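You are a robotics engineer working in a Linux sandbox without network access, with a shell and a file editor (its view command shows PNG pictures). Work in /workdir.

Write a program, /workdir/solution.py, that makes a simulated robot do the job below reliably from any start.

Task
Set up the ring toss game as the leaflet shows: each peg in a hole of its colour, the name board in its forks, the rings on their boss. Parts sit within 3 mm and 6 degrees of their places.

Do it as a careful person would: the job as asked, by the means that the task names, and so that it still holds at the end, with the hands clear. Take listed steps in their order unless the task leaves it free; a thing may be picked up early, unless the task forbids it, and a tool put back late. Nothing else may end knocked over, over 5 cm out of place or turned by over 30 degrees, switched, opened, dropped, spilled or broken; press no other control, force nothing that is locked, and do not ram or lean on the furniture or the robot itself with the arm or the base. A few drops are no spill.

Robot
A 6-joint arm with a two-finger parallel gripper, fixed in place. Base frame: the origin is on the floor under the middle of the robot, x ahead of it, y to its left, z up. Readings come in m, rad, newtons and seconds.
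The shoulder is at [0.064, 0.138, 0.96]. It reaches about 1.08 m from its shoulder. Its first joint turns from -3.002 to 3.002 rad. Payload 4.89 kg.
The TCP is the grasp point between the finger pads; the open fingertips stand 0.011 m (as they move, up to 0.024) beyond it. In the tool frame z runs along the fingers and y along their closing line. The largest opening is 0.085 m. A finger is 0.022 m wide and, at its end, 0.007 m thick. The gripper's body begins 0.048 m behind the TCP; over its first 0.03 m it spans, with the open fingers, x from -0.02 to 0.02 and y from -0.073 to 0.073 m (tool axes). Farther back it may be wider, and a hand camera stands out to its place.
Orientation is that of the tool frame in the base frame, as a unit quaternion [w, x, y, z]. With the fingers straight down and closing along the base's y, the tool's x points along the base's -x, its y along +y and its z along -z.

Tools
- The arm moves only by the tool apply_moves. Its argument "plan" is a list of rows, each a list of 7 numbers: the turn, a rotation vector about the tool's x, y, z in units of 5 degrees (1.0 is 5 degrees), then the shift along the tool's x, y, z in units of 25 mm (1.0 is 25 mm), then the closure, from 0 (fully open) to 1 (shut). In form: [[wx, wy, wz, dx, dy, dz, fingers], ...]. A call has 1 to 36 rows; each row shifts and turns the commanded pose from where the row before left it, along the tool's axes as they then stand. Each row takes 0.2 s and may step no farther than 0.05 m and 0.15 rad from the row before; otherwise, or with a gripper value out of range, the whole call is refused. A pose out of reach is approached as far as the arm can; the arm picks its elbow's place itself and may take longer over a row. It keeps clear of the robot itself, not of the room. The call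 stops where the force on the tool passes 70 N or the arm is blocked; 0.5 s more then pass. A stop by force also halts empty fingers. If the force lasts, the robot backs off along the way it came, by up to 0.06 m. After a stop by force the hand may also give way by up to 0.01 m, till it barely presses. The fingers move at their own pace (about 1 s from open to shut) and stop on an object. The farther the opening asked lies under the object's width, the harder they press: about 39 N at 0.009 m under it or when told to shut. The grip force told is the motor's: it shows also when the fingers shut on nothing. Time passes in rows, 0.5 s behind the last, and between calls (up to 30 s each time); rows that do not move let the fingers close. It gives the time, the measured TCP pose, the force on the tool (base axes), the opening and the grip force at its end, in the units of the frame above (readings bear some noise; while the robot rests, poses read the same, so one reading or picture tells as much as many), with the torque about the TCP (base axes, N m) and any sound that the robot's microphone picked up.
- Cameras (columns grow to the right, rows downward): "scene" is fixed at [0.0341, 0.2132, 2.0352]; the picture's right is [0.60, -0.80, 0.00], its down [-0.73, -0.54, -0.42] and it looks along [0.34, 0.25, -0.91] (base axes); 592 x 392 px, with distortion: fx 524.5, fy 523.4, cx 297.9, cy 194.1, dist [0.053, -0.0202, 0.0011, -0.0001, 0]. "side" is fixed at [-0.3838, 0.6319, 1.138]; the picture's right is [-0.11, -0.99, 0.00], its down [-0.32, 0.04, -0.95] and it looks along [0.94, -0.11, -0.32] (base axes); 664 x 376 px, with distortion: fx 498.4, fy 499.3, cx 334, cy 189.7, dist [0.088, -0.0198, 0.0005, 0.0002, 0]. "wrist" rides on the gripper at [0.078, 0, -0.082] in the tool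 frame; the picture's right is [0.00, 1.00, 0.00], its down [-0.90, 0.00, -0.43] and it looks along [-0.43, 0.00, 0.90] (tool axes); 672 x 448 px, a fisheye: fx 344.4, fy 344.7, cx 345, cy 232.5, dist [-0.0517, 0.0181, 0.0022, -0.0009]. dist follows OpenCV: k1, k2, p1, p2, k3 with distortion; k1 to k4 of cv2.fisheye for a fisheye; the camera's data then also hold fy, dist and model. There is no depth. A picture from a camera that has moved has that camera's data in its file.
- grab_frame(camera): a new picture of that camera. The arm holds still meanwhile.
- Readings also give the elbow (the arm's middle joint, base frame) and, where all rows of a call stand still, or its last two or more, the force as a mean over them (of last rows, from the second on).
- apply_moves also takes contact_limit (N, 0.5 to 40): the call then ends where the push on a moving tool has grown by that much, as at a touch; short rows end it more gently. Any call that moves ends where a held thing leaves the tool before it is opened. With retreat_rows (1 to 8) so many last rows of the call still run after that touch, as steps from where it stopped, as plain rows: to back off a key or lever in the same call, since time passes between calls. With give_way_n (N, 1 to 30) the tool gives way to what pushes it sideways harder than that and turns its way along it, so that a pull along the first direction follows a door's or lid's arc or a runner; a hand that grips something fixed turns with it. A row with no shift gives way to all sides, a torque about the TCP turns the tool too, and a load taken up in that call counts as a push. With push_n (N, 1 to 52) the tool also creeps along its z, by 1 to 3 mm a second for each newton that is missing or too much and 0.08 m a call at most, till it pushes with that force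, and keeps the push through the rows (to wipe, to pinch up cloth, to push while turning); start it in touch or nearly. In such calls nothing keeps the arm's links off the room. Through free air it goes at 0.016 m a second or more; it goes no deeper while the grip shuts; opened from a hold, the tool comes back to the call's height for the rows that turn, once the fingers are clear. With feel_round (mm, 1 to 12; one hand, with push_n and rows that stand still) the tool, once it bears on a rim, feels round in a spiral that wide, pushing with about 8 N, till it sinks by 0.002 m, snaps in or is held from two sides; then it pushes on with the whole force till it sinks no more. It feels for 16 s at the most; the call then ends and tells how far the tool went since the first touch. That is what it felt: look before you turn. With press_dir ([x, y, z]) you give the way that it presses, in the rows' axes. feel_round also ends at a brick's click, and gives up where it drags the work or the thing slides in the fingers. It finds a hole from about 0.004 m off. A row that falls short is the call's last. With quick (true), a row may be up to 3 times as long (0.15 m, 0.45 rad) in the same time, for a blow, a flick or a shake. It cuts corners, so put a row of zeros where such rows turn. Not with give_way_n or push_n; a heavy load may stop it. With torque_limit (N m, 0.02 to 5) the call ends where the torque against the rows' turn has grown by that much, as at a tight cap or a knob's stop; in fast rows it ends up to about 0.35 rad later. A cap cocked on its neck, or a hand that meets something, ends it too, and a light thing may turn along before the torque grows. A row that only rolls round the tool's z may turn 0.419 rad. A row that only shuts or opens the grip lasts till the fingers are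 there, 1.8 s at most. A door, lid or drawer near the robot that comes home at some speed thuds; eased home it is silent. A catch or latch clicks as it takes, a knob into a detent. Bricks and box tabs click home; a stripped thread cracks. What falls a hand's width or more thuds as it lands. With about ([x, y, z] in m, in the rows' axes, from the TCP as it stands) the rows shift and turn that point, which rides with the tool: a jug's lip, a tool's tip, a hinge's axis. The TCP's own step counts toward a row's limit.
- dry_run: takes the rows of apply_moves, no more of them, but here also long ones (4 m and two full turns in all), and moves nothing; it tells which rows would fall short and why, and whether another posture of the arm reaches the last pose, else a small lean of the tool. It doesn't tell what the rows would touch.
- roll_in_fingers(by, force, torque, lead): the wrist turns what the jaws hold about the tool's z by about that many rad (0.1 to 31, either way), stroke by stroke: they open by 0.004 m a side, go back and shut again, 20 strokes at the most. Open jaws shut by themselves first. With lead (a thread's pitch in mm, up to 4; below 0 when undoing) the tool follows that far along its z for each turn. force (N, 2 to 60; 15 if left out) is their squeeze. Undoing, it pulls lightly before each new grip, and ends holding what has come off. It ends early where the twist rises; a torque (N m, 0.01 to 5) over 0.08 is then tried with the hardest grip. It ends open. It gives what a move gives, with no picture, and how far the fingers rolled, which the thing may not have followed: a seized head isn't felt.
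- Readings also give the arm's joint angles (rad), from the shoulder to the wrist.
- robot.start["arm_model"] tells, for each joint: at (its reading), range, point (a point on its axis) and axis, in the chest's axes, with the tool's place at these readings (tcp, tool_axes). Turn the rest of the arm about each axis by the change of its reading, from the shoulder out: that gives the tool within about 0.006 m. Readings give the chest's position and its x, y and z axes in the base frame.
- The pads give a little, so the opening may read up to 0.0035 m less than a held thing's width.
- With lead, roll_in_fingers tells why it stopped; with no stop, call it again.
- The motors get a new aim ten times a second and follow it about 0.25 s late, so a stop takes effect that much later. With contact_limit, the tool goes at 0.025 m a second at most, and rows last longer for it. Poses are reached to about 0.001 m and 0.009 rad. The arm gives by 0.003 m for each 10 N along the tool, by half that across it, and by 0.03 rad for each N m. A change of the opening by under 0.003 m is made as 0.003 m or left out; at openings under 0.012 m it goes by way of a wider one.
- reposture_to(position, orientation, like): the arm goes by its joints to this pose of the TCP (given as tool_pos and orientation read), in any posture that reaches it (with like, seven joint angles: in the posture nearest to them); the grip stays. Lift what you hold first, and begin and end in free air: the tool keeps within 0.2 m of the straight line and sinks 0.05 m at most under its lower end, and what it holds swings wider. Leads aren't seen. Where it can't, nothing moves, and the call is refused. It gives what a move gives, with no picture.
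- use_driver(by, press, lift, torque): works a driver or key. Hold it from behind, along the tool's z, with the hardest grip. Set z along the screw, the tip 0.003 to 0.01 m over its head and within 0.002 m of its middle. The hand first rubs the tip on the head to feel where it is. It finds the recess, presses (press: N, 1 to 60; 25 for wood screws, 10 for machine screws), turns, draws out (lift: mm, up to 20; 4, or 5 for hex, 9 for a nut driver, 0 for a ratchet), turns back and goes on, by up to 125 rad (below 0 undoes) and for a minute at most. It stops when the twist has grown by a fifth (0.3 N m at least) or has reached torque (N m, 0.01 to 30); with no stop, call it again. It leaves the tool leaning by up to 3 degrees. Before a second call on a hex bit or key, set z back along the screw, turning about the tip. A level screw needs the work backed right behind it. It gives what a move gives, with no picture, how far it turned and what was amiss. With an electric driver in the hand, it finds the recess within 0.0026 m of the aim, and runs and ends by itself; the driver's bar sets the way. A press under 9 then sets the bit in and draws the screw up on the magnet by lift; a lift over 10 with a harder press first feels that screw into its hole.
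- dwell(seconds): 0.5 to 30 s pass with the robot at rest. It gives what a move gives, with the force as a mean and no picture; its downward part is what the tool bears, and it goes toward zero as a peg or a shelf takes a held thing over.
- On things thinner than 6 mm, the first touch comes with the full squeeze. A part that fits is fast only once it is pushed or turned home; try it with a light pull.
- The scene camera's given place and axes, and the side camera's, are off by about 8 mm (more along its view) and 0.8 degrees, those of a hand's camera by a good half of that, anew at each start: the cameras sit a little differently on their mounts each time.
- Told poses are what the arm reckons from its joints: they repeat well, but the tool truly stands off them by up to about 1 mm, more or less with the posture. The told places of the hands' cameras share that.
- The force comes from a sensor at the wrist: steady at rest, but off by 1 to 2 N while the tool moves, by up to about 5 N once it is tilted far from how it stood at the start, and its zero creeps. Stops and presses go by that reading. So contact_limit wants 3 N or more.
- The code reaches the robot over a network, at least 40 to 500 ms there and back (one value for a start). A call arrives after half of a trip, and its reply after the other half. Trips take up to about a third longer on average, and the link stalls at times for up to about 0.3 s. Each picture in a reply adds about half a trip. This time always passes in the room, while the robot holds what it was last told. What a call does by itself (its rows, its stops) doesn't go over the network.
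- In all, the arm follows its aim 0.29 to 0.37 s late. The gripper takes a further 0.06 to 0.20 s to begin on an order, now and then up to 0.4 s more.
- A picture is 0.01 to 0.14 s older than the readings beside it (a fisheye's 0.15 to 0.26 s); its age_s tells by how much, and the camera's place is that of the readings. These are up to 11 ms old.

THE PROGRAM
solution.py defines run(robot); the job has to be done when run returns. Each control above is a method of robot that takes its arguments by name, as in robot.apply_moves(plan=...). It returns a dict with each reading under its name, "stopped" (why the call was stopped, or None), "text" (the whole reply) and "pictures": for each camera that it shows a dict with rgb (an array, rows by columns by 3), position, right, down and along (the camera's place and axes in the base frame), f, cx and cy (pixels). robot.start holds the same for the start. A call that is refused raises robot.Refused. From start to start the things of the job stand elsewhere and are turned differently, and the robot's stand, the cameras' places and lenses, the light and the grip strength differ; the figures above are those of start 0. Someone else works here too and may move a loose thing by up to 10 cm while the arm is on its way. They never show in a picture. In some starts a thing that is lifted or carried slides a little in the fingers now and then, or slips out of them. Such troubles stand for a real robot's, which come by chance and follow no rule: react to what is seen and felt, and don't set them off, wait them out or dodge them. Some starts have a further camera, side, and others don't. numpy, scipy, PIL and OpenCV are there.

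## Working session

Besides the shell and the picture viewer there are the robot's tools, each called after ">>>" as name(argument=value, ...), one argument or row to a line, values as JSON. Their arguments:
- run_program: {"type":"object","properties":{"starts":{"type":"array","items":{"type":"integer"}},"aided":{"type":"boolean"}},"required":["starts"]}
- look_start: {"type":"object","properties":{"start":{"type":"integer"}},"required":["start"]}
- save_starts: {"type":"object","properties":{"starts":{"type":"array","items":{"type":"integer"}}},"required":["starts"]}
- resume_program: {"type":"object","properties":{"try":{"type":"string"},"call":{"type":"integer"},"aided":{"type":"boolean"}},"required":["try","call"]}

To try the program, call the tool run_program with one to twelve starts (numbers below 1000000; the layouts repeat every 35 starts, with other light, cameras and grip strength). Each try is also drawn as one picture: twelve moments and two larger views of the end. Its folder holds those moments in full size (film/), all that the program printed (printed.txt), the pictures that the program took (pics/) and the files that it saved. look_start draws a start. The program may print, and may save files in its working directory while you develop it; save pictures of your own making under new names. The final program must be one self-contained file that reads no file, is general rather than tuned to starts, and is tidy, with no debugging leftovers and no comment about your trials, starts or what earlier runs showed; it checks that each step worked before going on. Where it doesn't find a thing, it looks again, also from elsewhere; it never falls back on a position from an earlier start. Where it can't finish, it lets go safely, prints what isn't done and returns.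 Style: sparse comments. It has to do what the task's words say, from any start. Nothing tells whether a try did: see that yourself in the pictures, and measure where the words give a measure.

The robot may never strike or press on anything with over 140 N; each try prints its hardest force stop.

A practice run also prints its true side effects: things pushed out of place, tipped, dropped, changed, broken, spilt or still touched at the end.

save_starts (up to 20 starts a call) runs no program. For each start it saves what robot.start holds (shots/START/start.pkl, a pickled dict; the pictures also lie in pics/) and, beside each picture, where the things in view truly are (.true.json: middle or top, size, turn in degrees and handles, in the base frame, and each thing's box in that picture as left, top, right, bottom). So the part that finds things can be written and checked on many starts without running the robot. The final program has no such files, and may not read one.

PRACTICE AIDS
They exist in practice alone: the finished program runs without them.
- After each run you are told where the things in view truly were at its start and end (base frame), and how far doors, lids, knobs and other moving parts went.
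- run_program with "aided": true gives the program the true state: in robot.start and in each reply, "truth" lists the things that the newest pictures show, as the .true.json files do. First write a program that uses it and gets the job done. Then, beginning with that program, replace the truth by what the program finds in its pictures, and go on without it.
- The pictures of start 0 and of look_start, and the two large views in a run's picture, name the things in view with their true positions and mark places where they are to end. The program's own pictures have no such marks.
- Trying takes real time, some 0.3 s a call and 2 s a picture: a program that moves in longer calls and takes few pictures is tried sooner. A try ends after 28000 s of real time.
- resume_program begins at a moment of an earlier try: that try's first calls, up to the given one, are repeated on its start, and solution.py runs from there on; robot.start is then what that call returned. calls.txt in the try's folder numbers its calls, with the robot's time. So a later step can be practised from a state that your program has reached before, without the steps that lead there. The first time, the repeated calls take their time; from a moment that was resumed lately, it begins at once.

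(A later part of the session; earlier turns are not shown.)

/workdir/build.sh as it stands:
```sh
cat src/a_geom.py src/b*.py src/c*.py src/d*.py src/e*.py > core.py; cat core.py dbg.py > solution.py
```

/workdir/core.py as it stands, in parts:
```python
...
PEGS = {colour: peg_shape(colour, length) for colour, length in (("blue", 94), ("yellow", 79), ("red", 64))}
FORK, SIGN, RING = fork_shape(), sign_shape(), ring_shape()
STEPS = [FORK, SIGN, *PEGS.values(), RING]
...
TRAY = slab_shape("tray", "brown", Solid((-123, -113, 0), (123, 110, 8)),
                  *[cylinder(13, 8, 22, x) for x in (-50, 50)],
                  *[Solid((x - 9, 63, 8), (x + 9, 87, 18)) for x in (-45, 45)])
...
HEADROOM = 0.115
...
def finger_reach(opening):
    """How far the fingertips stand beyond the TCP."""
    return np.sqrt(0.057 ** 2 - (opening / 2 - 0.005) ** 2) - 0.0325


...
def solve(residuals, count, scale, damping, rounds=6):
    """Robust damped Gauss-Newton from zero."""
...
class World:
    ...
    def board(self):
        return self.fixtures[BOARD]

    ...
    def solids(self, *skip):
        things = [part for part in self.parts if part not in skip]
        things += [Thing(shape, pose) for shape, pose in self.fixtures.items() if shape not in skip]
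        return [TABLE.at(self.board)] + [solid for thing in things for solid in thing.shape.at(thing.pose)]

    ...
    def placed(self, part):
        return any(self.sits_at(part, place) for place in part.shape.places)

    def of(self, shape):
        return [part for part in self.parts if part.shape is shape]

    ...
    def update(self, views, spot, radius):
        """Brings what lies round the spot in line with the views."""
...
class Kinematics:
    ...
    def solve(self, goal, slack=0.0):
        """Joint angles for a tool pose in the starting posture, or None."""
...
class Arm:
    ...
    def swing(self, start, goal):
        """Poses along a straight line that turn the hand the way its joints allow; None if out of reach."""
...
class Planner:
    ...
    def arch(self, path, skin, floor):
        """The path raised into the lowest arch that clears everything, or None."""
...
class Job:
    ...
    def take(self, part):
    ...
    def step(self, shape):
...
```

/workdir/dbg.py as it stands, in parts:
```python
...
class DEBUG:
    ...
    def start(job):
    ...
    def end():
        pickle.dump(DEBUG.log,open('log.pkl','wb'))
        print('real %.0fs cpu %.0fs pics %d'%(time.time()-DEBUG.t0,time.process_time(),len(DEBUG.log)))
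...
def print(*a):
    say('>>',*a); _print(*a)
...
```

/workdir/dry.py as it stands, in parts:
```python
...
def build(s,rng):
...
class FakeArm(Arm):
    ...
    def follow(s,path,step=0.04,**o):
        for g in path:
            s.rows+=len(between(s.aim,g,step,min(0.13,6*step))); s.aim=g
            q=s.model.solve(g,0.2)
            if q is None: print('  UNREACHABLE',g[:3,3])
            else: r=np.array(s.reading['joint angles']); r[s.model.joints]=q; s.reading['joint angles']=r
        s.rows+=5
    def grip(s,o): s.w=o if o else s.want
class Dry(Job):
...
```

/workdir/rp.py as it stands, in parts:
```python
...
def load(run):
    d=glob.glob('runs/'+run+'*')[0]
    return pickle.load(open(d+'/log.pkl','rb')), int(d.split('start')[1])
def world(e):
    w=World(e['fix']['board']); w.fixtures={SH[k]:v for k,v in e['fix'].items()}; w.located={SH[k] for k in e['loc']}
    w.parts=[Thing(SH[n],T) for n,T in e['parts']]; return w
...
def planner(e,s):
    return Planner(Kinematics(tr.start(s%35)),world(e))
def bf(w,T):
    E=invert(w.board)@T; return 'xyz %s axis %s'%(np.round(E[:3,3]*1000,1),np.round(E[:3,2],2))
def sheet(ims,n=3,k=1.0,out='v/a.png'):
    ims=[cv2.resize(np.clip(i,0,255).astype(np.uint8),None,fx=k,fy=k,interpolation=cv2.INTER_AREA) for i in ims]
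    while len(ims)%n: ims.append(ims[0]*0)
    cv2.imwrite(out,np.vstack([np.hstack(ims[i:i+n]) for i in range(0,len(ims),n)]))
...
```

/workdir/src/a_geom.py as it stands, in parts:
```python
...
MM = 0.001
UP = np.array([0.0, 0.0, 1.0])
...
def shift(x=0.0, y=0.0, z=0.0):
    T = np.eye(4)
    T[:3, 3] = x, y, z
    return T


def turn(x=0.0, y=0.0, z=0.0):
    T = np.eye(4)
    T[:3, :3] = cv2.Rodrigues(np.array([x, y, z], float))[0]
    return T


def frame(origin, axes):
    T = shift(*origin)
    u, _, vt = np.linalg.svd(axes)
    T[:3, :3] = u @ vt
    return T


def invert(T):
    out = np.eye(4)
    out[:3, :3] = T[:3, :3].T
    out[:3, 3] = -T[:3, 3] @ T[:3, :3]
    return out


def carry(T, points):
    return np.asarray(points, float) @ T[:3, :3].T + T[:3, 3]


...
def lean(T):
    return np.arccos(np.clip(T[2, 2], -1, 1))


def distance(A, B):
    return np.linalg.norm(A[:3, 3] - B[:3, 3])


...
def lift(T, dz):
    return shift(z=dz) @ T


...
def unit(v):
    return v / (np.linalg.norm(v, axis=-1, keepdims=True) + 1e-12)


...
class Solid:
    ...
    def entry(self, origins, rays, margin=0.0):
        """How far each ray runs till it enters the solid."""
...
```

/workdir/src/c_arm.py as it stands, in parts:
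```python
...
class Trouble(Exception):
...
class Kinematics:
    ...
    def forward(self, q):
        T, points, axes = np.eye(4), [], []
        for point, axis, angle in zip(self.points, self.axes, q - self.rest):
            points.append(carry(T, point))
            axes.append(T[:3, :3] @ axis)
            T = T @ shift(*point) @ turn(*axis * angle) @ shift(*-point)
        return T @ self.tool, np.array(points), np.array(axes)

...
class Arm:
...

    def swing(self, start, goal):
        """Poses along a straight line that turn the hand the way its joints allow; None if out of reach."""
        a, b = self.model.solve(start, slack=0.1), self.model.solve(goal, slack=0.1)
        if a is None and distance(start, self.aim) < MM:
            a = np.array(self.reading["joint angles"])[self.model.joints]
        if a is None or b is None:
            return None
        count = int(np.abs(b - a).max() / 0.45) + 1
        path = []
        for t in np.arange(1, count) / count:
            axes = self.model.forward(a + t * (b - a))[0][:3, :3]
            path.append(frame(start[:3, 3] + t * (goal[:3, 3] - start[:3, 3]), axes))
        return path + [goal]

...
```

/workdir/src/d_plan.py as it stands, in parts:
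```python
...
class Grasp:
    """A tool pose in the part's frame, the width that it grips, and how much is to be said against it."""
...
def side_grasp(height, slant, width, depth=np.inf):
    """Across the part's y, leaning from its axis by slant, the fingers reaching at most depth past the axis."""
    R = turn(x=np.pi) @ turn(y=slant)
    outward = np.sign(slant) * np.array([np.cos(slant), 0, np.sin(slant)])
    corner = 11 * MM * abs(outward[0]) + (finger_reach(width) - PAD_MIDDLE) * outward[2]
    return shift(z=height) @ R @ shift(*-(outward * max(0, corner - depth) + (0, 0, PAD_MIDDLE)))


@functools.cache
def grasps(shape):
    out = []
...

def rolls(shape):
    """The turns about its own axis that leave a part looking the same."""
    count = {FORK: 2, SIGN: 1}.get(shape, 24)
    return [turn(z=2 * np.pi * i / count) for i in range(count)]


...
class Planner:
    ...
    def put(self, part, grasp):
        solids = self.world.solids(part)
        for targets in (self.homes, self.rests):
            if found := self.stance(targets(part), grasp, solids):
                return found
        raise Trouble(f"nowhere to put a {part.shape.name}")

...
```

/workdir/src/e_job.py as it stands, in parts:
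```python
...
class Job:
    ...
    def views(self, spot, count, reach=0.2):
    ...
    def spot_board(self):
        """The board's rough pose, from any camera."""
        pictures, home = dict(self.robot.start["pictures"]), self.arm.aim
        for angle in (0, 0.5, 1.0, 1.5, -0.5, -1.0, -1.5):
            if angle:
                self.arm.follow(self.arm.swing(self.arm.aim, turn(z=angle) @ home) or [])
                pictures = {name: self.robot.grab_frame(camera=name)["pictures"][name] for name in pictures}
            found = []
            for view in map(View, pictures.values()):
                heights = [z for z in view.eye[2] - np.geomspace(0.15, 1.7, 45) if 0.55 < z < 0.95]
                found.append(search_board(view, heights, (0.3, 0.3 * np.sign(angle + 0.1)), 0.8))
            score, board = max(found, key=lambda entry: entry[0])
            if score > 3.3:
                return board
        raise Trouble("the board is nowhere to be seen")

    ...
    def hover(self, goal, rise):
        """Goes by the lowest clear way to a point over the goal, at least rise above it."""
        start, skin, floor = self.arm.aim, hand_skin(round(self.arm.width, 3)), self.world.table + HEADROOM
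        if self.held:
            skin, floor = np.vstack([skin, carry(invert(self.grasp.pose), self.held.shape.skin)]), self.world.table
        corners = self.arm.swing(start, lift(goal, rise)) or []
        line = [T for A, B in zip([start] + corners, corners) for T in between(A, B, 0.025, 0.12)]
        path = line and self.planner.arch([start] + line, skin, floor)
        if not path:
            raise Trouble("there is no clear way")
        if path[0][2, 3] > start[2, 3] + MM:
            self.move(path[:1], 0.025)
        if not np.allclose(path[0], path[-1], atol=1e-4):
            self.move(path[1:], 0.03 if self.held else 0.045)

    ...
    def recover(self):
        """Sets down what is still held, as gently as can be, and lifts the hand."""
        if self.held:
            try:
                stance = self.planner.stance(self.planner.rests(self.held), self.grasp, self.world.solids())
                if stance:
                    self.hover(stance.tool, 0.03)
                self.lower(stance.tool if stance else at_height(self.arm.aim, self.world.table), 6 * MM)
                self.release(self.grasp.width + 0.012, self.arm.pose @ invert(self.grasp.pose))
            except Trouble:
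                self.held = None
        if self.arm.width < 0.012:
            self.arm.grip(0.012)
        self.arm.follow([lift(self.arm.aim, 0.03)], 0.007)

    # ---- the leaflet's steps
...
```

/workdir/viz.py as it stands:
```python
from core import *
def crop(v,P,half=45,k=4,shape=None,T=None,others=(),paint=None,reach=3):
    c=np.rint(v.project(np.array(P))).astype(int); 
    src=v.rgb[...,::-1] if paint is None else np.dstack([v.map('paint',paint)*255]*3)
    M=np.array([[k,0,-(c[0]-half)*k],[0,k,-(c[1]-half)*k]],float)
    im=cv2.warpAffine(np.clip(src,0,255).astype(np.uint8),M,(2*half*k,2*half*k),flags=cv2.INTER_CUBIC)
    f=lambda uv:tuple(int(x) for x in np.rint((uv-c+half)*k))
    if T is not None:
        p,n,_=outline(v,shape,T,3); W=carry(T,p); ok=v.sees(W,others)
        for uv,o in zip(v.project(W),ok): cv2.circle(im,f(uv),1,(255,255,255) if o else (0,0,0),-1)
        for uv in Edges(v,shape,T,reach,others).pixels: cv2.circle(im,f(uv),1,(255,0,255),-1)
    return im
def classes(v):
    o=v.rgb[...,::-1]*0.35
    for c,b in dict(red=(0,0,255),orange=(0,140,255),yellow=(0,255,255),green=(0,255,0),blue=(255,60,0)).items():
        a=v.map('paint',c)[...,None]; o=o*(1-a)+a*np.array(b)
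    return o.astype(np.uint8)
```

```bash
cd /workdir && export OMP_NUM_THREADS=1 OPENBLAS_NUM_THREADS=1; cat > t23.py <<'EOF'
from dry import *
np.set_printoptions(precision=2,suppress=True)
hov=Job.hover
class Stop(Exception): pass
def hover(s,goal,rise):
    try: hov(s,goal,rise)
    except Trouble:
        m=s.arm.model; print('fail',s.held and s.held.shape.name,bf(s.world,s.arm.aim),'->',bf(s.world,goal),rise, m.solve(s.arm.aim,1),m.solve(lift(goal,rise),1))
        c=s.arm.swing(s.arm.aim,lift(goal,rise))
        for T in c or []: print('   ',m.solve(T,1), m.solve(lift(T,.1),1))
        raise Stop
Job.hover=hover
for s in (3,17,25,33):
    J=Dry(build(s%35,np.random.default_rng(s)),tr.start(s%35))
    for sh in STEPS[:4]:
        for p,pl in zip(J.world.of(sh),sh.places): p.pose=J.world.board@pl
    try: J.step(PEGS['red'])
    except Stop: pass
    print(s,J.out)
EOF
python3 t23.py; cat t8.py | head -30; python3 t8.py 34 | cut -c1-200 | tail -22
```

```text
fail None xyz [-129.5   -4.8   84.5] axis [ 0.84 -0.22 -0.5 ] -> xyz [-391.8   66.9  132.7] axis [-0.2   0.04 -0.98] 0 [ 1.37  1.29  0.46  0.82  2.14 -0.38] [ 1.37  1.12  0.63  1.91  1.44 -0.71]
    [ 1.37  1.3   0.3   1.02  1.91 -0.49] None
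    [ 1.37  1.18  0.46  1.43  1.67 -0.6 ] None
    [ 1.37  1.12  0.63  1.91  1.44 -0.71] [ 1.37  1.09  0.44  1.68  1.44 -0.71]
3 ['red 0/0', 'red(t90) 30/60']
fail red peg xyz [-259.   145.3   92.9] axis [-0.25  0.07 -0.97] -> xyz [-342.1  -35.    41.3] axis [ 0.84  0.48 -0.26] 0.055 [ 1.03  1.12  0.75  1.99  1.34 -1.04] [ 1.56  1.28  0.64  1.18  2.78 -0.8 ]
    [ 1.17  1.24  0.43  1.58  1.7  -0.98] [ 1.17  1.31  0.02  1.24  1.7  -0.98]
    None None
    None None
    [ 1.56  1.28  0.64  1.18  2.78 -0.8 ] [ 1.56  1.17  0.61  1.04  2.78 -0.8 ]
17 ['red 0/0', 'red 0/0', 'red(t90) 15']
fail red peg xyz [-390.3   64.1   62.9] axis [-0.18 -0.18 -0.97] -> xyz [-299.9    7.    51.3] axis [ 0.88  0.41 -0.26] 0.055 [ 1.35  1.25  0.49  1.66  1.32 -1.89] [ 1.64  1.36  0.43  0.91  2.72 -0.65]
    None None
    None None
    None None
    [ 1.64  1.36  0.43  0.91  2.72 -0.65] [ 1.64  1.27  0.34  0.74  2.72 -0.65]
25 ['red 0/0', 'red(t90) 15/75', 'red(t90) 15']
fail None xyz [-130.1  -10.    84.5] axis [ 0.87 -0.   -0.5 ] -> xyz [-224.3   37.9  143. ] axis [-0.42 -0.45 -0.79] 0 [ 1.3   1.18  0.73  1.17  2.4  -0.68] [ 0.99  1.09  0.65  1.34  1.04 -2.26]
    [ 1.23  1.3   0.34  0.98  2.05 -1.07] None
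    None None
    [ 1.07  1.25  0.3   1.06  1.38 -1.87] None
    [ 0.99  1.09  0.65  1.34  1.04 -2.26] [ 0.99  1.07  0.43  1.1   1.04 -2.26]
33 ['red(t90) 0/0 rest', 'red(t90) 30/60']
from t2 import *; from viz import *
rows=[]
for s in ([int(a) for a in sys.argv[1:]] or L):
    V=views(s); B=cal[s][1]; TT=tru(s); W=World(B); t=time.time()
    for vs,x in ((V[6:10],-0.28),(V[10:],0.3)): W.update(vs,carry(B,(x,0.04,0)),0.2)
    print('start',s,'%.0fs'%(time.time()-t),'board moved',(W.board-B)[:3,3]*1000,[(k.name,k in W.located,carry(invert(B),T[:3,3])[:2]*1000,round(float(np.degrees(heading(T))),1)) for k,T in W.fixtures.items() if k is not BOARD])
    for sh in STEPS:
        o=''
        for p in W.of(sh):
            T=p.pose; c=carry(T,[0,0,(sh.length or (0.012 if sh is RING else 0.06))/2]); x=min([x for x in TT if sh.name in x['name']],key=lambda x:np.linalg.norm(c-x['centre']))
            o+=' %s t%d/%d'%((c-x['centre'])*1000,round(np.degrees(lean(T))),x['tilt'])
            if sh in (FORK,SIGN) and not x['tilt']: o+=' yaw%.1f'%np.degrees(wrap(heading(T)-np.radians(x['yaw']),np.pi))
            if sh is RACK: pass
        print('  ',sh.name[:4],o)
    row=[]
    for v in (V[7],V[8],V[11]):
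        im=np.clip(v.rgb[...,::-1],0,255).astype(np.uint8).copy()
        for th in W.parts+[Thing(k,T) for k,T in W.fixtures.items()]:
            p,n,_=outline(v,th.shape,th.pose,4)
            for uv in v.project(carry(th.pose,p)): cv2.circle(im,(int(round(uv[0])),int(round(uv[1]))),1,(255,0,255),-1)
        row.append(im[:330])
    rows.append(np.hstack(row))
cv2.imwrite('v/a.png',cv2.resize(np.vstack(rows),None,fx=0.8,fy=0.8,interpolation=cv2.INTER_AREA))
start 34 13s board moved [0. 0. 0.] [('leaflet', True, array([ -2.2, 227.7]), -44.7), ('rack', True, array([-294.1,   73.4]), -45.5), ('tray', True, array([320.7, 106.1]), -44.9)]
   fork  [ 0.6 -0.8 -0.6] t0/0 yaw1.4 [ 0.1 -0.4 -0.1] t90/90
   name  [-0.6 -1.1 -0. ] t0/0 yaw0.1
   blue  [ 1.  -0.6 -0.1] t0/0 [ 0.9  0.2 -0.1] t0/0 [ 1.  -0.4 -0.1] t0/0
   yell  [ 0.3 -0.5 -0.6] t0/0 [ 0.2 -0.  -0.6] t0/0 [ 0.3 -0.8 -0.6] t0/0
   red   [ 0.6 -0.1 -0.1] t0/0 [ 0.6 -0.5 -0.1] t0/0 [-0.8 -1.2 -0.1] t90/90
   ring  [-0.5 -0.4 -0.1] t0/0 [-0.3 -0.7 -0.1] t0/0 [ 0.5 -1.1 -0.1] t0/0
```

```bash
cd /workdir && export OMP_NUM_THREADS=1 OPENBLAS_NUM_THREADS=1; python3 - <<'EOF'
p='src/c_arm.py'; s=open(p).read()
a=s.index("    def swing("); b=s.index("    def grip(")
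s=s[:a]+'''    def swing(self, start, goal, bow=0.0):
        """Close poses on a line, bowed towards the robot, that turn the hand the way its joints allow."""
        a, b = self.model.solve(start, slack=0.2), self.model.solve(goal, slack=0.2)
        if a is None:
            a = np.array(self.reading["joint angles"])[self.model.joints]
        if b is None:
            return []
        count = int(max(np.linalg.norm(b[3:] - a[3:]) / 0.13, (distance(start, goal) + 2 * bow) / 0.025)) + 1
        path = [start]
        for t in np.arange(1, count) / count:
            point = start[:3, 3] + t * (goal[:3, 3] - start[:3, 3])
            point += bow * np.sin(np.pi * t) * unit((self.model.points[0] - point) * (1, 1, 0))
            path.append(frame(point, self.model.forward(a + t * (b - a))[0][:3, :3]))
        return path + [goal]

'''+s[b:]
open(p,'w').write(s)
p='src/e_job.py'; s=open(p).read()
old=s[s.index("        corners = self.arm.swing"):s.index("        if path[0][2, 3] > start")]
s=s.replace(old,'''        for bow in (0, 0.05, 0.1, 0.2):
            line = self.arm.swing(start, lift(goal, rise), bow)
            if path := line and self.planner.arch(line, skin, floor):
                break
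        else:
            raise Trouble("there is no clear way")
''')
s=s.replace("turn(z=angle) @ home) or [])","turn(z=angle) @ home))")
s=s.replace("""        self.arm.follow([lift(self.arm.aim, 0.03)], 0.007)
""","""        if self.arm.aim[2, 3] < self.world.table + HEADROOM:
            self.arm.follow([lift(self.arm.aim, 0.03)], 0.007)
""")
open(p,'w').write(s)
EOF
sh build.sh; python3 t23.py
cat > t24.py <<'EOF'
from dry import *
from t2 import views,cal
s=34; V=views(s); B=cal[s][1]; W=World(B)
for vs,x in ((V[6:10],-0.28),(V[10:],0.3)): W.update(vs,carry(B,(x,0.04,0)),0.2)
pickle.dump(({k.name:v for k,v in W.fixtures.items()},[(p.shape.name,p.pose) for p in W.parts]),open('w34.pkl','wb'))
f=[p for p in W.of(FORK) if lean(p.pose)>1][0]; E=invert(W.fixtures[TRAY])@f.pose; print(E[:3,3]*1000,E[:3,2])
J=Dry(W,tr.start(s)); core.print=lambda m:J.out.append(m); J.step(FORK); print(J.out[:5])
import viz
sheet([viz.crop(v,f.middle,80,3) for v in V[10:13]],3)
EOF
python3 t24.py
```

```text
3 ['red 0/0', 'red(t90) 30/60', 'red(t90) 30/30 rest', 'red(t90) 45/45']
17 ['red 0/0', 'red 0/0', 'red(t90) 15/75 rack', 'red 0/0']
25 ['red 0/0', 'red(t90) 15/75', 'red(t90) 15/75 rack', 'red 0/0']
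33 ['red(t90) 0/0 rest', 'red(t90) 30/60', 'red(t90) 30/60', 'red(t90) 30/60']
[-45.7  20.3  18. ] [-0.8  0.6  0. ]
['for 0/0', 'Trying again: no room to grip a fork.', 'Trying again: no room to grip a fork.', 'Trying again: no room to grip a fork.', 'Trying again: no room to grip a fork.']
```

View /workdir/v/a.png

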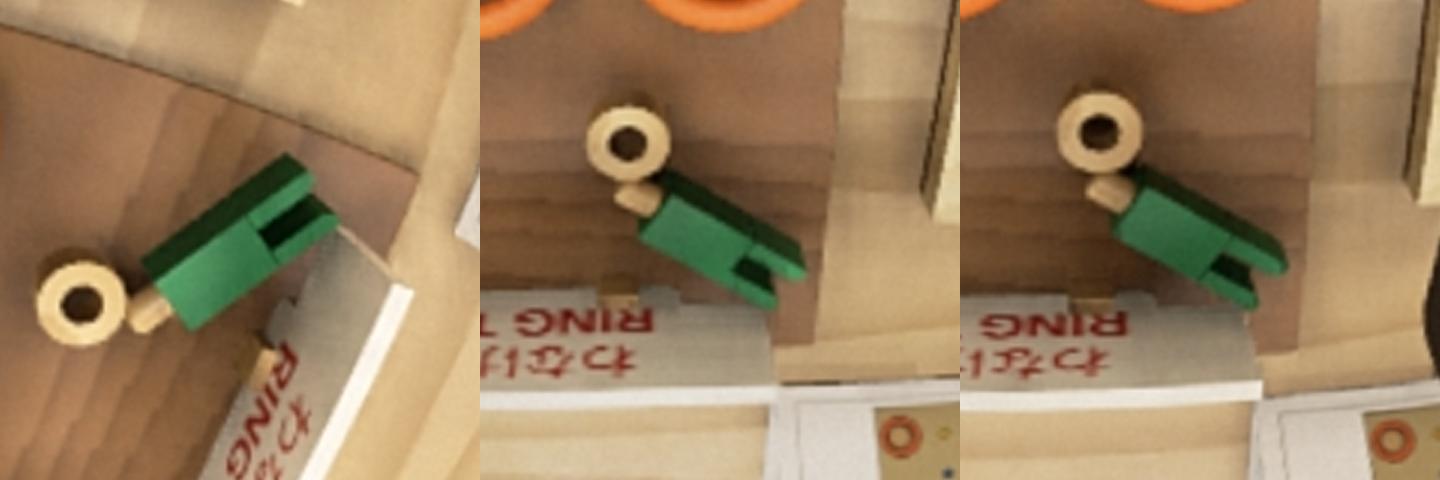

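```bash
cd /workdir && export OMP_NUM_THREADS=1 OPENBLAS_NUM_THREADS=1; python3 - <<'EOF'
p='src/d_plan.py'; s=open(p).read()
a=s.index("@functools.cache\ndef grasps"); b=s.index("def rolls(")
s=s[:a]+'''def ring_grasps():
    for slant, (depth, cost) in itertools.product((0, -0.26, 0.26, -0.5, 0.5), ((9 * MM, 0), (4.8 * MM, 0.3))):
        reach = finger_reach(0.068) - (depth - 5 * MM * abs(np.sin(slant))) / np.cos(slant)
        pose = shift(z=6 * MM) @ turn(x=np.pi) @ turn(y=slant) @ shift(6 * MM * np.sign(slant), 0, -reach)
        yield Grasp(pose, 0.069, cost + abs(slant))


def sign_grasps():
    for roll, slant in itertools.product((0, np.pi), (0, -0.26, 0.26, -0.5, 0.5)):
        yield Grasp(turn(z=roll) @ side_grasp(33 * MM, slant, 8 * MM), 8 * MM, 0)


def post_grasps(shape):
    """Across a peg or fork at many slants, or from end to end."""
    faces = [(0, 22 * MM), (np.pi / 2, 20 * MM)] if shape is FORK else [(0, 16 * MM)]
    length, girth = shape.length, shape.girth
    depths = [(np.inf, 0), (girth + 4 * MM, 0.2), (girth - 1.5 * MM, 0.4), (girth - 4 * MM, 1)]
    depths += [(-2 * MM, 2)] * (shape is FORK)
    for (roll, width), degrees in itertools.product(faces, range(-150, 151, 15)):
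        heights = [(length - 22 * MM, 0), (length - 14 * MM, 0.1)]
        heights += [(length / 2, 0.2), (24 * MM, 1), (length - 7 * MM, 1)] * (abs(degrees) >= 45)
        for (height, a), (depth, b) in itertools.product(heights, depths if abs(degrees) > 15 else depths[:1]):
            yield Grasp(turn(z=roll) @ side_grasp(height, np.radians(degrees), width, depth), width, a + b)
    if length < 0.08:
        across = frame((0, 0, length / 2), np.array([[0, 0, 1], [1, 0, 0], [0, 1, 0]]))
        for (roll, _), side, aside, depth in itertools.product(faces, (0, np.pi), (0, -4, 4), (1.5, 5.5)):
            back = finger_reach(length) - girth + depth * MM
            pose = turn(z=roll) @ across @ turn(z=side) @ shift(aside * MM, 0, -back)
            yield Grasp(pose, length, 1 + 0.05 * abs(aside) + 0.1 * depth)


@functools.cache
def grasps(shape):
    return list(ring_grasps() if shape is RING else sign_grasps() if shape is SIGN else post_grasps(shape))


'''+s[b:]
open(p,'w').write(s)
EOF
sh build.sh
cat > t24.py <<'EOF'
from dry import *
f,ps=pickle.load(open('w34.pkl','rb')); W=world(dict(fix=f,parts=ps,loc=['rack','tray','leaflet']))
J=Dry(W,tr.start(34)); core.print=lambda m:J.out.append(m); t=time.time(); J.step(FORK); print(J.out[:5],time.time()-t)
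EOF
python3 t24.py
cat > mc.py <<'EOF'
from dry import *
rng=np.random.default_rng(int(sys.argv[1])); t0=time.time(); bad=0; n=0; ims=[]
while time.time()-t0<float(sys.argv[2]):
    s=rng.choice([5,11,14,16,32,12,28]); W=build(s,rng); k=rng.choice([0,2,3,4,5]); sh=STEPS[k]
    for q in STEPS[:k]:
        for p,pl in zip(W.of(q),q.places): p.pose=W.board@pl
    ps=W.of(sh); j=rng.integers(len(ps))
    for p,pl in zip(ps[:j],sh.places): p.pose=W.board@pl
    part=ps[j]; src=part.middle; dst=(W.board@sh.places[j])[:3,3]; oth=W.solids(part)
    for _ in range(200):
        c=src+(dst-src)*rng.random()+rng.normal(size=3)*0.03
        T=shift(*c[:2],1.0)@turn(z=rng.random()*6.28)@(turn(y=np.pi/2)@turn(z=rng.integers(2)*np.pi/2)@shift(z=-sh.length/2) if sh.length else np.eye(4))
        sk=carry(T,sh.skin); d=np.min([o.entry(sk,np.tile(-UP,(len(sk),1))) for o in oth],0); T=lift(T,-d.min())
        if (d<d.min()+0.001).sum()>0.9*(sk[:,2]<sk[:,2].min()+0.001).sum() and T[2,3]<W.table+0.04: break
    part.pose=T; J=Dry(W,tr.start(s)); core.print=lambda m:J.out.append(m); n+=1; t=time.time()
    for p in ps[j+1:]:
        if sh is not RING and rng.random()<1: p.pose=W.board@sh.places[ps.index(p)]
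    try:
        for _ in range(4):
            if not W.placed(part): J.take(part); J.put()
        assert W.placed(part)
    except (Trouble,AssertionError) as e:
        bad+=1; print(s,sh.name,bf(W,T@shift(z=sh.length/2)),e,J.out,'%.0fs'%(time.time()-t),flush=True)
print(bad,'of',n)
EOF
(python3 mc.py 1 400 > d0.txt 2>&1 &); python3 mc.py 2 400 > d1.txt 2>&1; sleep 25; cat d0.txt d1.txt | cut -c1-200
```

```text
['for 0/0', 'for(t90) 60/60 rest', 'for(t90) 45/45'] 10.425565719604492
16 blue peg xyz [-274.8  150.2    8. ] axis [1.  0.2 0. ] no room to grip a blue peg [] 15s
16 blue peg xyz [-308.4   52.7   30. ] axis [-1.   0.1  0. ] no room to grip a blue peg [] 16s
14 blue peg xyz [-92.8  76.5  32. ] axis [0.9 0.5 0. ] no room to grip a blue peg [] 23s
3 of 54
0 of 50
```

>>> run_program(
  starts=[4,9,13,15,20,22,27,34],
  aided=true,
)

```text
start 4: the program ran to its end; ended at 390 s after 159 calls; force stops 0; side effects: none; picture: runs/013_start4/film.png
truly, at the start (base frame, m): ring toss board middle [0.265, 0.549, 0.754], turned -45.0 degrees; yellow peg middle [0.148, 0.75, 0.768], turned -45.0 degrees; blue peg middle [0.184, 0.785, 0.775], turned -45.0 degrees; red peg middle [0.18, 0.705, 0.746], turned 66.0 degrees; red peg middle [0.128, 0.675, 0.752], turned -134.0 degrees; yellow peg middle [0.113, 0.785, 0.768], turned -45.0 degrees; blue peg middle [0.148, 0.82, 0.775], turned -45.0 degrees; blue peg middle [0.113, 0.856, 0.775], turned -45.0 degrees; red peg middle [0.013, 0.852, 0.728], turned 46.0 degrees; yellow peg middle [0.078, 0.82, 0.768], turned -45.0 degrees; green fork post middle [0.509, 0.41, 0.766], turned -45.0 degrees; green fork post middle [0.58, 0.34, 0.766], turned -45.0 degrees; name board middle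 [0.597, 0.428, 0.758], turned -45.0 degrees; orange ring middle [0.434, 0.382, 0.734], turned -45.0 degrees; orange ring middle [0.493, 0.323, 0.734], turned -45.0 degrees; orange ring middle [0.551, 0.265, 0.734], turned -45.0 degrees
truly, at the end (base frame, m): ring toss board middle [0.265, 0.549, 0.754], turned -45.0 degrees; yellow peg middle [0.148, 0.75, 0.768], turned -45.0 degrees; blue peg middle [0.183, 0.785, 0.775], turned -45.0 degrees; red peg middle [0.18, 0.705, 0.746], turned 66.0 degrees; red peg middle [0.128, 0.675, 0.752], turned -134.0 degrees; yellow peg middle [0.112, 0.785, 0.768], turned -45.0 degrees; blue peg middle [0.148, 0.82, 0.775], turned -45.0 degrees; blue peg middle [0.112, 0.856, 0.775], turned -45.0 degrees; red peg middle [0.013, 0.852, 0.728], turned 46.0 degrees; yellow peg middle [0.077, 0.82, 0.768], turned -45.0 degrees; green fork post middle [0.042, 0.785, 0.766], turned -90.0 degrees; green fork post middle [0.376, 0.597, 0.767], turned -45.0 degrees; name board middle [0.572, 0.455, 0.758], turned -43.0 degrees; orange ring middle [0.41, 0.405, 0.734], turned -43.0 degrees; orange ring middle [0.471, 0.348, 0.734], turned -43.0 degrees; orange ring middle [0.531, 0.291, 0.734], turned -43.0 degrees
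Trying again: a fork was moved.
Trying again: a fork was moved.
Trying again: a fork was moved.
Trying again: a fork was moved.
Trying again: a fork was moved.
Trying again: a fork was moved.
Trying again: a fork was moved.
Trying again: a fork was moved.
Trying again: a fork was moved.
Trying again: a fork was moved.
Trying again: a fork was moved.
Trying again: a fork was moved.
Not done: fork, name board, blue peg, yellow peg, red peg, ring.
real 479s cpu 43s pics 67

start 9: the program ran to its end; ended at 1136 s after 429 calls; force stops 0; side effects: none; picture: runs/013_start9/film.png
truly, at the start (base frame, m): ring toss board middle [0.437, 0.571, 0.754], turned -44.0 degrees; yellow peg middle [0.29, 0.77, 0.768], turned -41.0 degrees; blue peg middle [0.322, 0.807, 0.775], turned -41.0 degrees; red peg middle [0.3, 0.703, 0.752], turned -33.0 degrees; red peg middle [0.257, 0.664, 0.752], turned -124.0 degrees; yellow peg middle [0.252, 0.802, 0.768], turned -41.0 degrees; blue peg middle [0.284, 0.84, 0.775], turned -41.0 degrees; blue peg middle [0.247, 0.873, 0.775], turned -41.0 degrees; red peg middle [0.361, 0.764, 0.728], turned 85.0 degrees; yellow peg middle [0.214, 0.835, 0.768], turned -41.0 degrees; green fork post middle [0.609, 0.445, 0.765], turned 11.0 degrees; green fork post middle [0.721, 0.339, 0.766], turned -45.0 degrees; name board middle [0.739, 0.428, 0.758], turned -45.0 degrees; orange ring middle [0.576, 0.382, 0.734], turned -45.0 degrees; orange ring middle [0.634, 0.323, 0.734], turned -45.0 degrees; orange ring middle [0.693, 0.264, 0.734], turned -45.0 degrees
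truly, at the end (base frame, m): ring toss board middle [0.437, 0.571, 0.754], turned -44.0 degrees; yellow peg middle [0.405, 0.588, 0.77], turned -74.0 degrees; blue peg middle [0.455, 0.639, 0.777], turned -77.0 degrees; red peg middle [0.356, 0.536, 0.762], turned -89.0 degrees; red peg middle [0.352, 0.64, 0.762], turned -134.0 degrees; yellow peg middle [0.401, 0.692, 0.77], turned -81.0 degrees; blue peg middle [0.301, 0.588, 0.777], turned -77.0 degrees; blue peg middle [0.46, 0.536, 0.777], turned -76.0 degrees; red peg middle [0.508, 0.588, 0.762], turned -103.0 degrees; yellow peg middle [0.409, 0.484, 0.77], turned 105.0 degrees; green fork post middle [0.547, 0.621, 0.767], turned -44.0 degrees; green fork post middle [0.432, 0.731, 0.767], turned -44.0 degrees; name board middle [0.49, 0.676, 0.798], turned -44.0 degrees; orange ring middle [0.467, 0.431, 0.75], turned 35.0 degrees; orange ring middle [0.467, 0.432, 0.762], turned 27.0 degrees; orange ring middle [0.466, 0.431, 0.774], turned 10.0 degrees
Trying again: a yellow peg slipped out of the fingers.
The game is set up.
real 1406s cpu 77s pics 131

start 13: the program ran to its end; ended at 336 s after 139 calls; force stops 0; side effects: none; picture: runs/013_start13/film.png
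truly, at the start (base frame, m): ring toss board middle [0.423, 0.641, 0.754], turned -46.0 degrees; yellow peg middle [0.29, 0.82, 0.768], turned -45.0 degrees; blue peg middle [0.325, 0.856, 0.775], turned -45.0 degrees; red peg middle [0.255, 0.785, 0.76], turned -45.0 degrees; red peg middle [0.268, 0.968, 0.752], turned 153.0 degrees; yellow peg middle [0.255, 0.856, 0.768], turned -45.0 degrees; blue peg middle [0.29, 0.891, 0.775], turned -45.0 degrees; blue peg middle [0.255, 0.926, 0.775], turned -45.0 degrees; red peg middle [0.349, 0.935, 0.728], turned 134.0 degrees; yellow peg middle [0.219, 0.891, 0.768], turned -45.0 degrees; green fork post middle [0.626, 0.524, 0.765], turned -159.0 degrees; green fork post middle [0.721, 0.41, 0.766], turned -45.0 degrees; name board middle [0.739, 0.499, 0.758], turned -45.0 degrees; orange ring middle [0.576, 0.453, 0.734], turned -45.0 degrees; orange ring middle [0.634, 0.394, 0.734], turned -45.0 degrees; orange ring middle [0.693, 0.335, 0.734], turned -45.0 degrees
truly, at the end (base frame, m): ring toss board middle [0.423, 0.641, 0.754], turned -46.0 degrees; yellow peg middle [0.29, 0.82, 0.768], turned -45.0 degrees; blue peg middle [0.325, 0.856, 0.775], turned -45.0 degrees; red peg middle [0.255, 0.785, 0.76], turned -45.0 degrees; red peg middle [0.268, 0.968, 0.752], turned 153.0 degrees; yellow peg middle [0.255, 0.856, 0.768], turned -45.0 degrees; blue peg middle [0.29, 0.891, 0.775], turned -45.0 degrees; blue peg middle [0.255, 0.926, 0.775], turned -45.0 degrees; red peg middle [0.349, 0.935, 0.728], turned 134.0 degrees; yellow peg middle [0.219, 0.891, 0.768], turned -45.0 degrees; green fork post middle [0.626, 0.524, 0.765], turned -159.0 degrees; green fork post middle [0.535, 0.686,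 0.767], turned -47.0 degrees; name board middle [0.739, 0.499, 0.758], turned -45.0 degrees; orange ring middle [0.576, 0.453, 0.734], turned -45.0 degrees; orange ring middle [0.634, 0.394, 0.734], turned -45.0 degrees; orange ring middle [0.693, 0.335, 0.734], turned -45.0 degrees
Trying again: a fork was moved.
Trying again: a fork was moved.
Trying again: a fork was moved.
Trying again: a fork was moved.
Trying again: a fork was moved.
Trying again: a fork was moved.
Trying again: a fork was moved.
Trying again: a fork was moved.
Trying again: a fork was moved.
Trying again: a fork was moved.
Trying again: a fork was moved.
Trying again: a fork was moved.
Trying again: a fork was moved.
Trying again: a fork was moved.
Not done: fork, name board, blue peg, yellow peg, red peg, ring.
real 397s cpu 32s pics 62

start 15: the program ran to its end; ended at 989 s after 390 calls; force stops 0; side effects: none; picture: runs/013_start15/film.png
truly, at the start (base frame, m): ring toss board middle [0.256, 0.54, 0.754], turned -44.0 degrees; yellow peg middle [0.148, 0.75, 0.768], turned -45.0 degrees; blue peg middle [0.184, 0.785, 0.775], turned -45.0 degrees; red peg middle [0.143, 0.666, 0.746], turned -123.0 degrees; red peg middle [0.025, 0.855, 0.728], turned -123.0 degrees; yellow peg middle [0.113, 0.785, 0.768], turned -45.0 degrees; blue peg middle [0.148, 0.82, 0.775], turned -45.0 degrees; blue peg middle [0.113, 0.856, 0.775], turned -45.0 degrees; red peg middle [0.015, 0.717, 0.728], turned -52.0 degrees; yellow peg middle [0.078, 0.82, 0.768], turned -45.0 degrees; green fork post middle [0.542, 0.428, 0.765], turned -42.0 degrees; green fork post middle [0.58, 0.339, 0.766], turned -45.0 degrees; name board middle [0.598, 0.428, 0.758], turned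 -45.0 degrees; orange ring middle [0.434, 0.382, 0.734], turned -45.0 degrees; orange ring middle [0.493, 0.323, 0.734], turned -45.0 degrees; orange ring middle [0.552, 0.264, 0.734], turned -45.0 degrees
truly, at the end (base frame, m): ring toss board middle [0.256, 0.54, 0.754], turned -44.0 degrees; yellow peg middle [0.224, 0.557, 0.77], turned -66.0 degrees; blue peg middle [0.277, 0.505, 0.777], turned -76.0 degrees; red peg middle [0.171, 0.609, 0.762], turned -134.0 degrees; red peg middle [0.328, 0.556, 0.762], turned 151.0 degrees; yellow peg middle [0.228, 0.454, 0.77], turned -65.0 degrees; blue peg middle [0.12, 0.559, 0.777], turned -43.0 degrees; blue peg middle [0.275, 0.609, 0.777], turned -77.0 degrees; red peg middle [0.174, 0.506, 0.762], turned -164.0 degrees; yellow peg middle [0.221, 0.661, 0.77], turned -80.0 degrees; green fork post middle [0.252, 0.701, 0.767], turned -44.0 degrees; green fork post middle [0.366, 0.589, 0.767], turned -44.0 degrees; name board middle [0.309, 0.645, 0.798], turned -44.0 degrees; orange ring middle [0.285, 0.401, 0.75], turned -52.0 degrees; orange ring middle [0.285, 0.4, 0.762], turned 36.0 degrees; orange ring middle [0.285, 0.4, 0.774], turned 1.0 degrees
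The game is set up.
real 1232s cpu 53s pics 118

start 20: the program ran to its end; ended at 1310 s after 384 calls; force stops 0; side effects: none; picture: runs/013_start20/film.png
truly, at the start (base frame, m): ring toss board middle [0.328, 0.534, 0.754], turned -48.0 degrees; yellow peg middle [0.185, 0.719, 0.768], turned -47.0 degrees; blue peg middle [0.222, 0.753, 0.775], turned -47.0 degrees; red peg middle [0.198, 0.652, 0.743], turned -129.0 degrees; red peg middle [0.114, 0.619, 0.728], turned -46.0 degrees; yellow peg middle [0.151, 0.755, 0.768], turned -47.0 degrees; blue peg middle [0.187, 0.79, 0.775], turned -47.0 degrees; blue peg middle [0.153, 0.826, 0.775], turned -47.0 degrees; red peg middle [0.267, 0.717, 0.742], turned 39.0 degrees; yellow peg middle [0.117, 0.792, 0.768], turned -47.0 degrees; green fork post middle [0.543, 0.442, 0.739], turned 25.0 degrees; green fork post middle [0.615, 0.304, 0.766], turned -45.0 degrees; name board middle [0.633, 0.393, 0.758], turned -45.0 degrees; orange ring middle [0.47, 0.346, 0.734], turned -45.0 degrees; orange ring middle [0.528, 0.288, 0.734], turned -45.0 degrees; orange ring middle [0.587, 0.229, 0.734], turned -45.0 degrees
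truly, at the end (base frame, m): ring toss board middle [0.328, 0.534, 0.754], turned -48.0 degrees; yellow peg middle [0.186, 0.719, 0.768], turned -47.0 degrees; blue peg middle [0.319, 0.604, 0.752], turned -129.0 degrees; red peg middle [0.198, 0.652, 0.743], turned -129.0 degrees; red peg middle [0.114, 0.619, 0.728], turned -46.0 degrees; yellow peg middle [0.151, 0.755, 0.768], turned -47.0 degrees; blue peg middle [0.348, 0.498, 0.777], turned -85.0 degrees; blue peg middle [0.193, 0.56, 0.777], turned -57.0 degrees; red peg middle [0.267, 0.717, 0.742], turned 38.0 degrees; yellow peg middle [0.117, 0.791, 0.768], turned -47.0 degrees; green fork post middle [0.332, 0.694, 0.767], turned -48.0 degrees; green fork post middle [0.441, 0.576, 0.767], turned -48.0 degrees; name board middle [0.387, 0.635, 0.798], turned -48.0 degrees; orange ring middle [0.47, 0.347, 0.734], turned -45.0 degrees; orange ring middle [0.528, 0.288, 0.734], turned -45.0 degrees; orange ring middle [0.587, 0.229, 0.734], turned -45.0 degrees
Trying again: a fork slipped out of the fingers.
Trying again: a blue peg slipped out of the fingers.
Trying again: no room to grip a blue peg.
Trying again: no room to grip a blue peg.
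Trying again: no room to grip a blue peg.
Trying again: no room to grip a blue peg.
Trying again: no room to grip a blue peg.
Trying again: no room to grip a blue peg.
Trying again: no room to grip a blue peg.
Trying again: no room to grip a blue peg.
Trying again: no room to grip a blue peg.
Trying again: no room to grip a blue peg.
Trying again: no room to grip a blue peg.
Trying again: no room to grip a blue peg.
Trying again: no room to grip a blue peg.
Trying again: no room to grip a blue peg.
Not done: blue peg, yellow peg, red peg, ring.
real 1801s cpu 431s pics 151

start 22: the program ran to its end; ended at 1066 s after 405 calls; force stops 0; side effects: none; picture: runs/013_start22/film.png
truly, at the start (base frame, m): ring toss board middle [0.429, 0.636, 0.754], turned -46.0 degrees; yellow peg middle [0.29, 0.82, 0.768], turned -45.0 degrees; blue peg middle [0.325, 0.856, 0.775], turned -45.0 degrees; red peg middle [0.254, 0.98, 0.752], turned 169.0 degrees; red peg middle [0.348, 0.798, 0.743], turned 69.0 degrees; yellow peg middle [0.254, 0.856, 0.768], turned -45.0 degrees; blue peg middle [0.29, 0.891, 0.775], turned -45.0 degrees; blue peg middle [0.254, 0.926, 0.775], turned -45.0 degrees; red peg middle [0.388, 0.849, 0.74], turned 163.0 degrees; yellow peg middle [0.219, 0.891, 0.768], turned -45.0 degrees; green fork post middle [0.598, 0.522, 0.765], turned 34.0 degrees; green fork post middle [0.723, 0.409, 0.766], turned -45.0 degrees; name board middle [0.741, 0.498, 0.758], turned -45.0 degrees; orange ring middle [0.577, 0.452, 0.734], turned -45.0 degrees; orange ring middle [0.636, 0.394, 0.734], turned -45.0 degrees; orange ring middle [0.694, 0.335, 0.734], turned -45.0 degrees
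truly, at the end (base frame, m): ring toss board middle [0.429, 0.636, 0.754], turned -46.0 degrees; yellow peg middle [0.398, 0.55, 0.77], turned -82.0 degrees; blue peg middle [0.45, 0.6, 0.777], turned -84.0 degrees; red peg middle [0.346, 0.604, 0.762], turned 149.0 degrees; red peg middle [0.346, 0.708, 0.762], turned 78.0 degrees; yellow peg middle [0.398, 0.653, 0.77], turned -83.0 degrees; blue peg middle [0.45, 0.704, 0.777], turned -63.0 degrees; blue peg middle [0.294, 0.659, 0.777], turned -51.0 degrees; red peg middle [0.502, 0.649, 0.762], turned -56.0 degrees; yellow peg middle [0.398, 0.758, 0.77], turned -71.0 degrees; green fork post middle [0.43, 0.796, 0.767], turned 134.0 degrees; green fork post middle [0.541, 0.68, 0.767], turned -46.0 degrees; name board middle [0.486, 0.738, 0.798], turned -46.0 degrees; orange ring middle [0.453, 0.496, 0.75], turned 31.0 degrees; orange ring middle [0.453, 0.495, 0.762], turned 27.0 degrees; orange ring middle [0.454, 0.496, 0.774], turned 3.0 degrees
Trying again: nowhere to put a ring.
The game is set up.
real 1358s cpu 69s pics 121

start 27: the program ran to its end; ended at 1133 s after 445 calls; force stops 0; side effects: none; picture: runs/013_start27/film.png
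truly, at the start (base frame, m): ring toss board middle [0.431, 0.565, 0.754], turned -44.0 degrees; yellow peg middle [0.291, 0.753, 0.768], turned -46.0 degrees; blue peg middle [0.326, 0.788, 0.775], turned -46.0 degrees; red peg middle [0.31, 0.691, 0.742], turned 36.0 degrees; red peg middle [0.251, 0.661, 0.752], turned 120.0 degrees; yellow peg middle [0.256, 0.789, 0.768], turned -46.0 degrees; blue peg middle [0.291, 0.824, 0.775], turned -46.0 degrees; blue peg middle [0.256, 0.86, 0.775], turned -46.0 degrees; red peg middle [0.129, 0.75, 0.728], turned -50.0 degrees; yellow peg middle [0.221, 0.825, 0.768], turned -46.0 degrees; green fork post middle [0.566, 0.455, 0.73], turned 13.0 degrees; green fork post middle [0.721, 0.339, 0.766], turned -45.0 degrees; name board middle [0.739, 0.428, 0.758], turned -45.0 degrees; orange ring middle [0.575, 0.381, 0.734], turned -45.0 degrees; orange ring middle [0.634, 0.323, 0.734], turned -45.0 degrees; orange ring middle [0.693, 0.264, 0.734], turned -45.0 degrees
truly, at the end (base frame, m): ring toss board middle [0.431, 0.565, 0.754], turned -44.0 degrees; yellow peg middle [0.399, 0.582, 0.77], turned -79.0 degrees; blue peg middle [0.449, 0.634, 0.777], turned -81.0 degrees; red peg middle [0.349, 0.53, 0.762], turned 136.0 degrees; red peg middle [0.345, 0.634, 0.762], turned 106.0 degrees; yellow peg middle [0.395, 0.685, 0.77], turned -77.0 degrees; blue peg middle [0.295, 0.583, 0.777], turned -73.0 degrees; blue peg middle [0.453, 0.53, 0.777], turned -62.0 degrees; red peg middle [0.503, 0.582, 0.762], turned -74.0 degrees; yellow peg middle [0.403, 0.478, 0.77], turned -63.0 degrees; green fork post middle [0.426, 0.726, 0.767], turned -44.0 degrees; green fork post middle [0.541, 0.615, 0.767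], turned -44.0 degrees; name board middle [0.485, 0.67, 0.798], turned -44.0 degrees; orange ring middle [0.461, 0.426, 0.75], turned 26.0 degrees; orange ring middle [0.461, 0.426, 0.762], turned -18.0 degrees; orange ring middle [0.46, 0.425, 0.774], turned 15.0 degrees
Trying again: the fingers missed a ring.
The game is set up.
real 1427s cpu 69s pics 132

start 34: the program ran to its end; ended at 1347 s after 516 calls; force stops 0; side effects: none; picture: runs/013_start34/film.png
truly, at the start (base frame, m): ring toss board middle [0.317, 0.539, 0.754], turned -47.0 degrees; yellow peg middle [0.207, 0.769, 0.768], turned -46.0 degrees; blue peg middle [0.242, 0.804, 0.775], turned -46.0 degrees; red peg middle [0.171, 0.734, 0.76], turned -46.0 degrees; red peg middle [0.292, 0.843, 0.728], turned -52.0 degrees; yellow peg middle [0.172, 0.805, 0.768], turned -46.0 degrees; blue peg middle [0.207, 0.84, 0.775], turned -46.0 degrees; blue peg middle [0.172, 0.875, 0.775], turned -46.0 degrees; red peg middle [0.101, 0.805, 0.76], turned -46.0 degrees; yellow peg middle [0.137, 0.84, 0.768], turned -46.0 degrees; green fork post middle [0.588, 0.458, 0.738], turned -79.0 degrees; green fork post middle [0.65, 0.34, 0.766], turned -45.0 degrees; name board middle [0.668, 0.428, 0.758], turned -45.0 degrees; orange ring middle [0.505, 0.382, 0.734], turned -45.0 degrees; orange ring middle [0.564, 0.323, 0.734], turned -45.0 degrees; orange ring middle [0.622, 0.265, 0.734], turned -45.0 degrees
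truly, at the end (base frame, m): ring toss board middle [0.317, 0.539, 0.754], turned -47.0 degrees; yellow peg middle [0.286, 0.558, 0.77], turned -68.0 degrees; blue peg middle [0.337, 0.502, 0.777], turned -73.0 degrees; red peg middle [0.235, 0.613, 0.762], turned -66.0 degrees; red peg middle [0.233, 0.509, 0.762], turned 43.0 degrees; yellow peg middle [0.284, 0.454, 0.77], turned -112.0 degrees; blue peg middle [0.182, 0.565, 0.777], turned -70.0 degrees; blue peg middle [0.339, 0.606, 0.777], turned -85.0 degrees; red peg middle [0.39, 0.551, 0.762], turned 88.0 degrees; yellow peg middle [0.289, 0.662, 0.77], turned -88.0 degrees; green fork post middle [0.322, 0.699, 0.767], turned -47.0 degrees; green fork post middle [0.43, 0.581, 0.767], turned -48.0 degrees; name board middle [0.376, 0.64, 0.798], turned -47.0 degrees; orange ring middle [0.338, 0.398, 0.75], turned 28.0 degrees; orange ring middle [0.338, 0.398, 0.762], turned 28.0 degrees; orange ring middle [0.338, 0.398, 0.774], turned 4.0 degrees
Trying again: nowhere to put a red peg.
Trying again: nowhere to put a red peg.
The game is set up.
real 1735s cpu 109s pics 154
```

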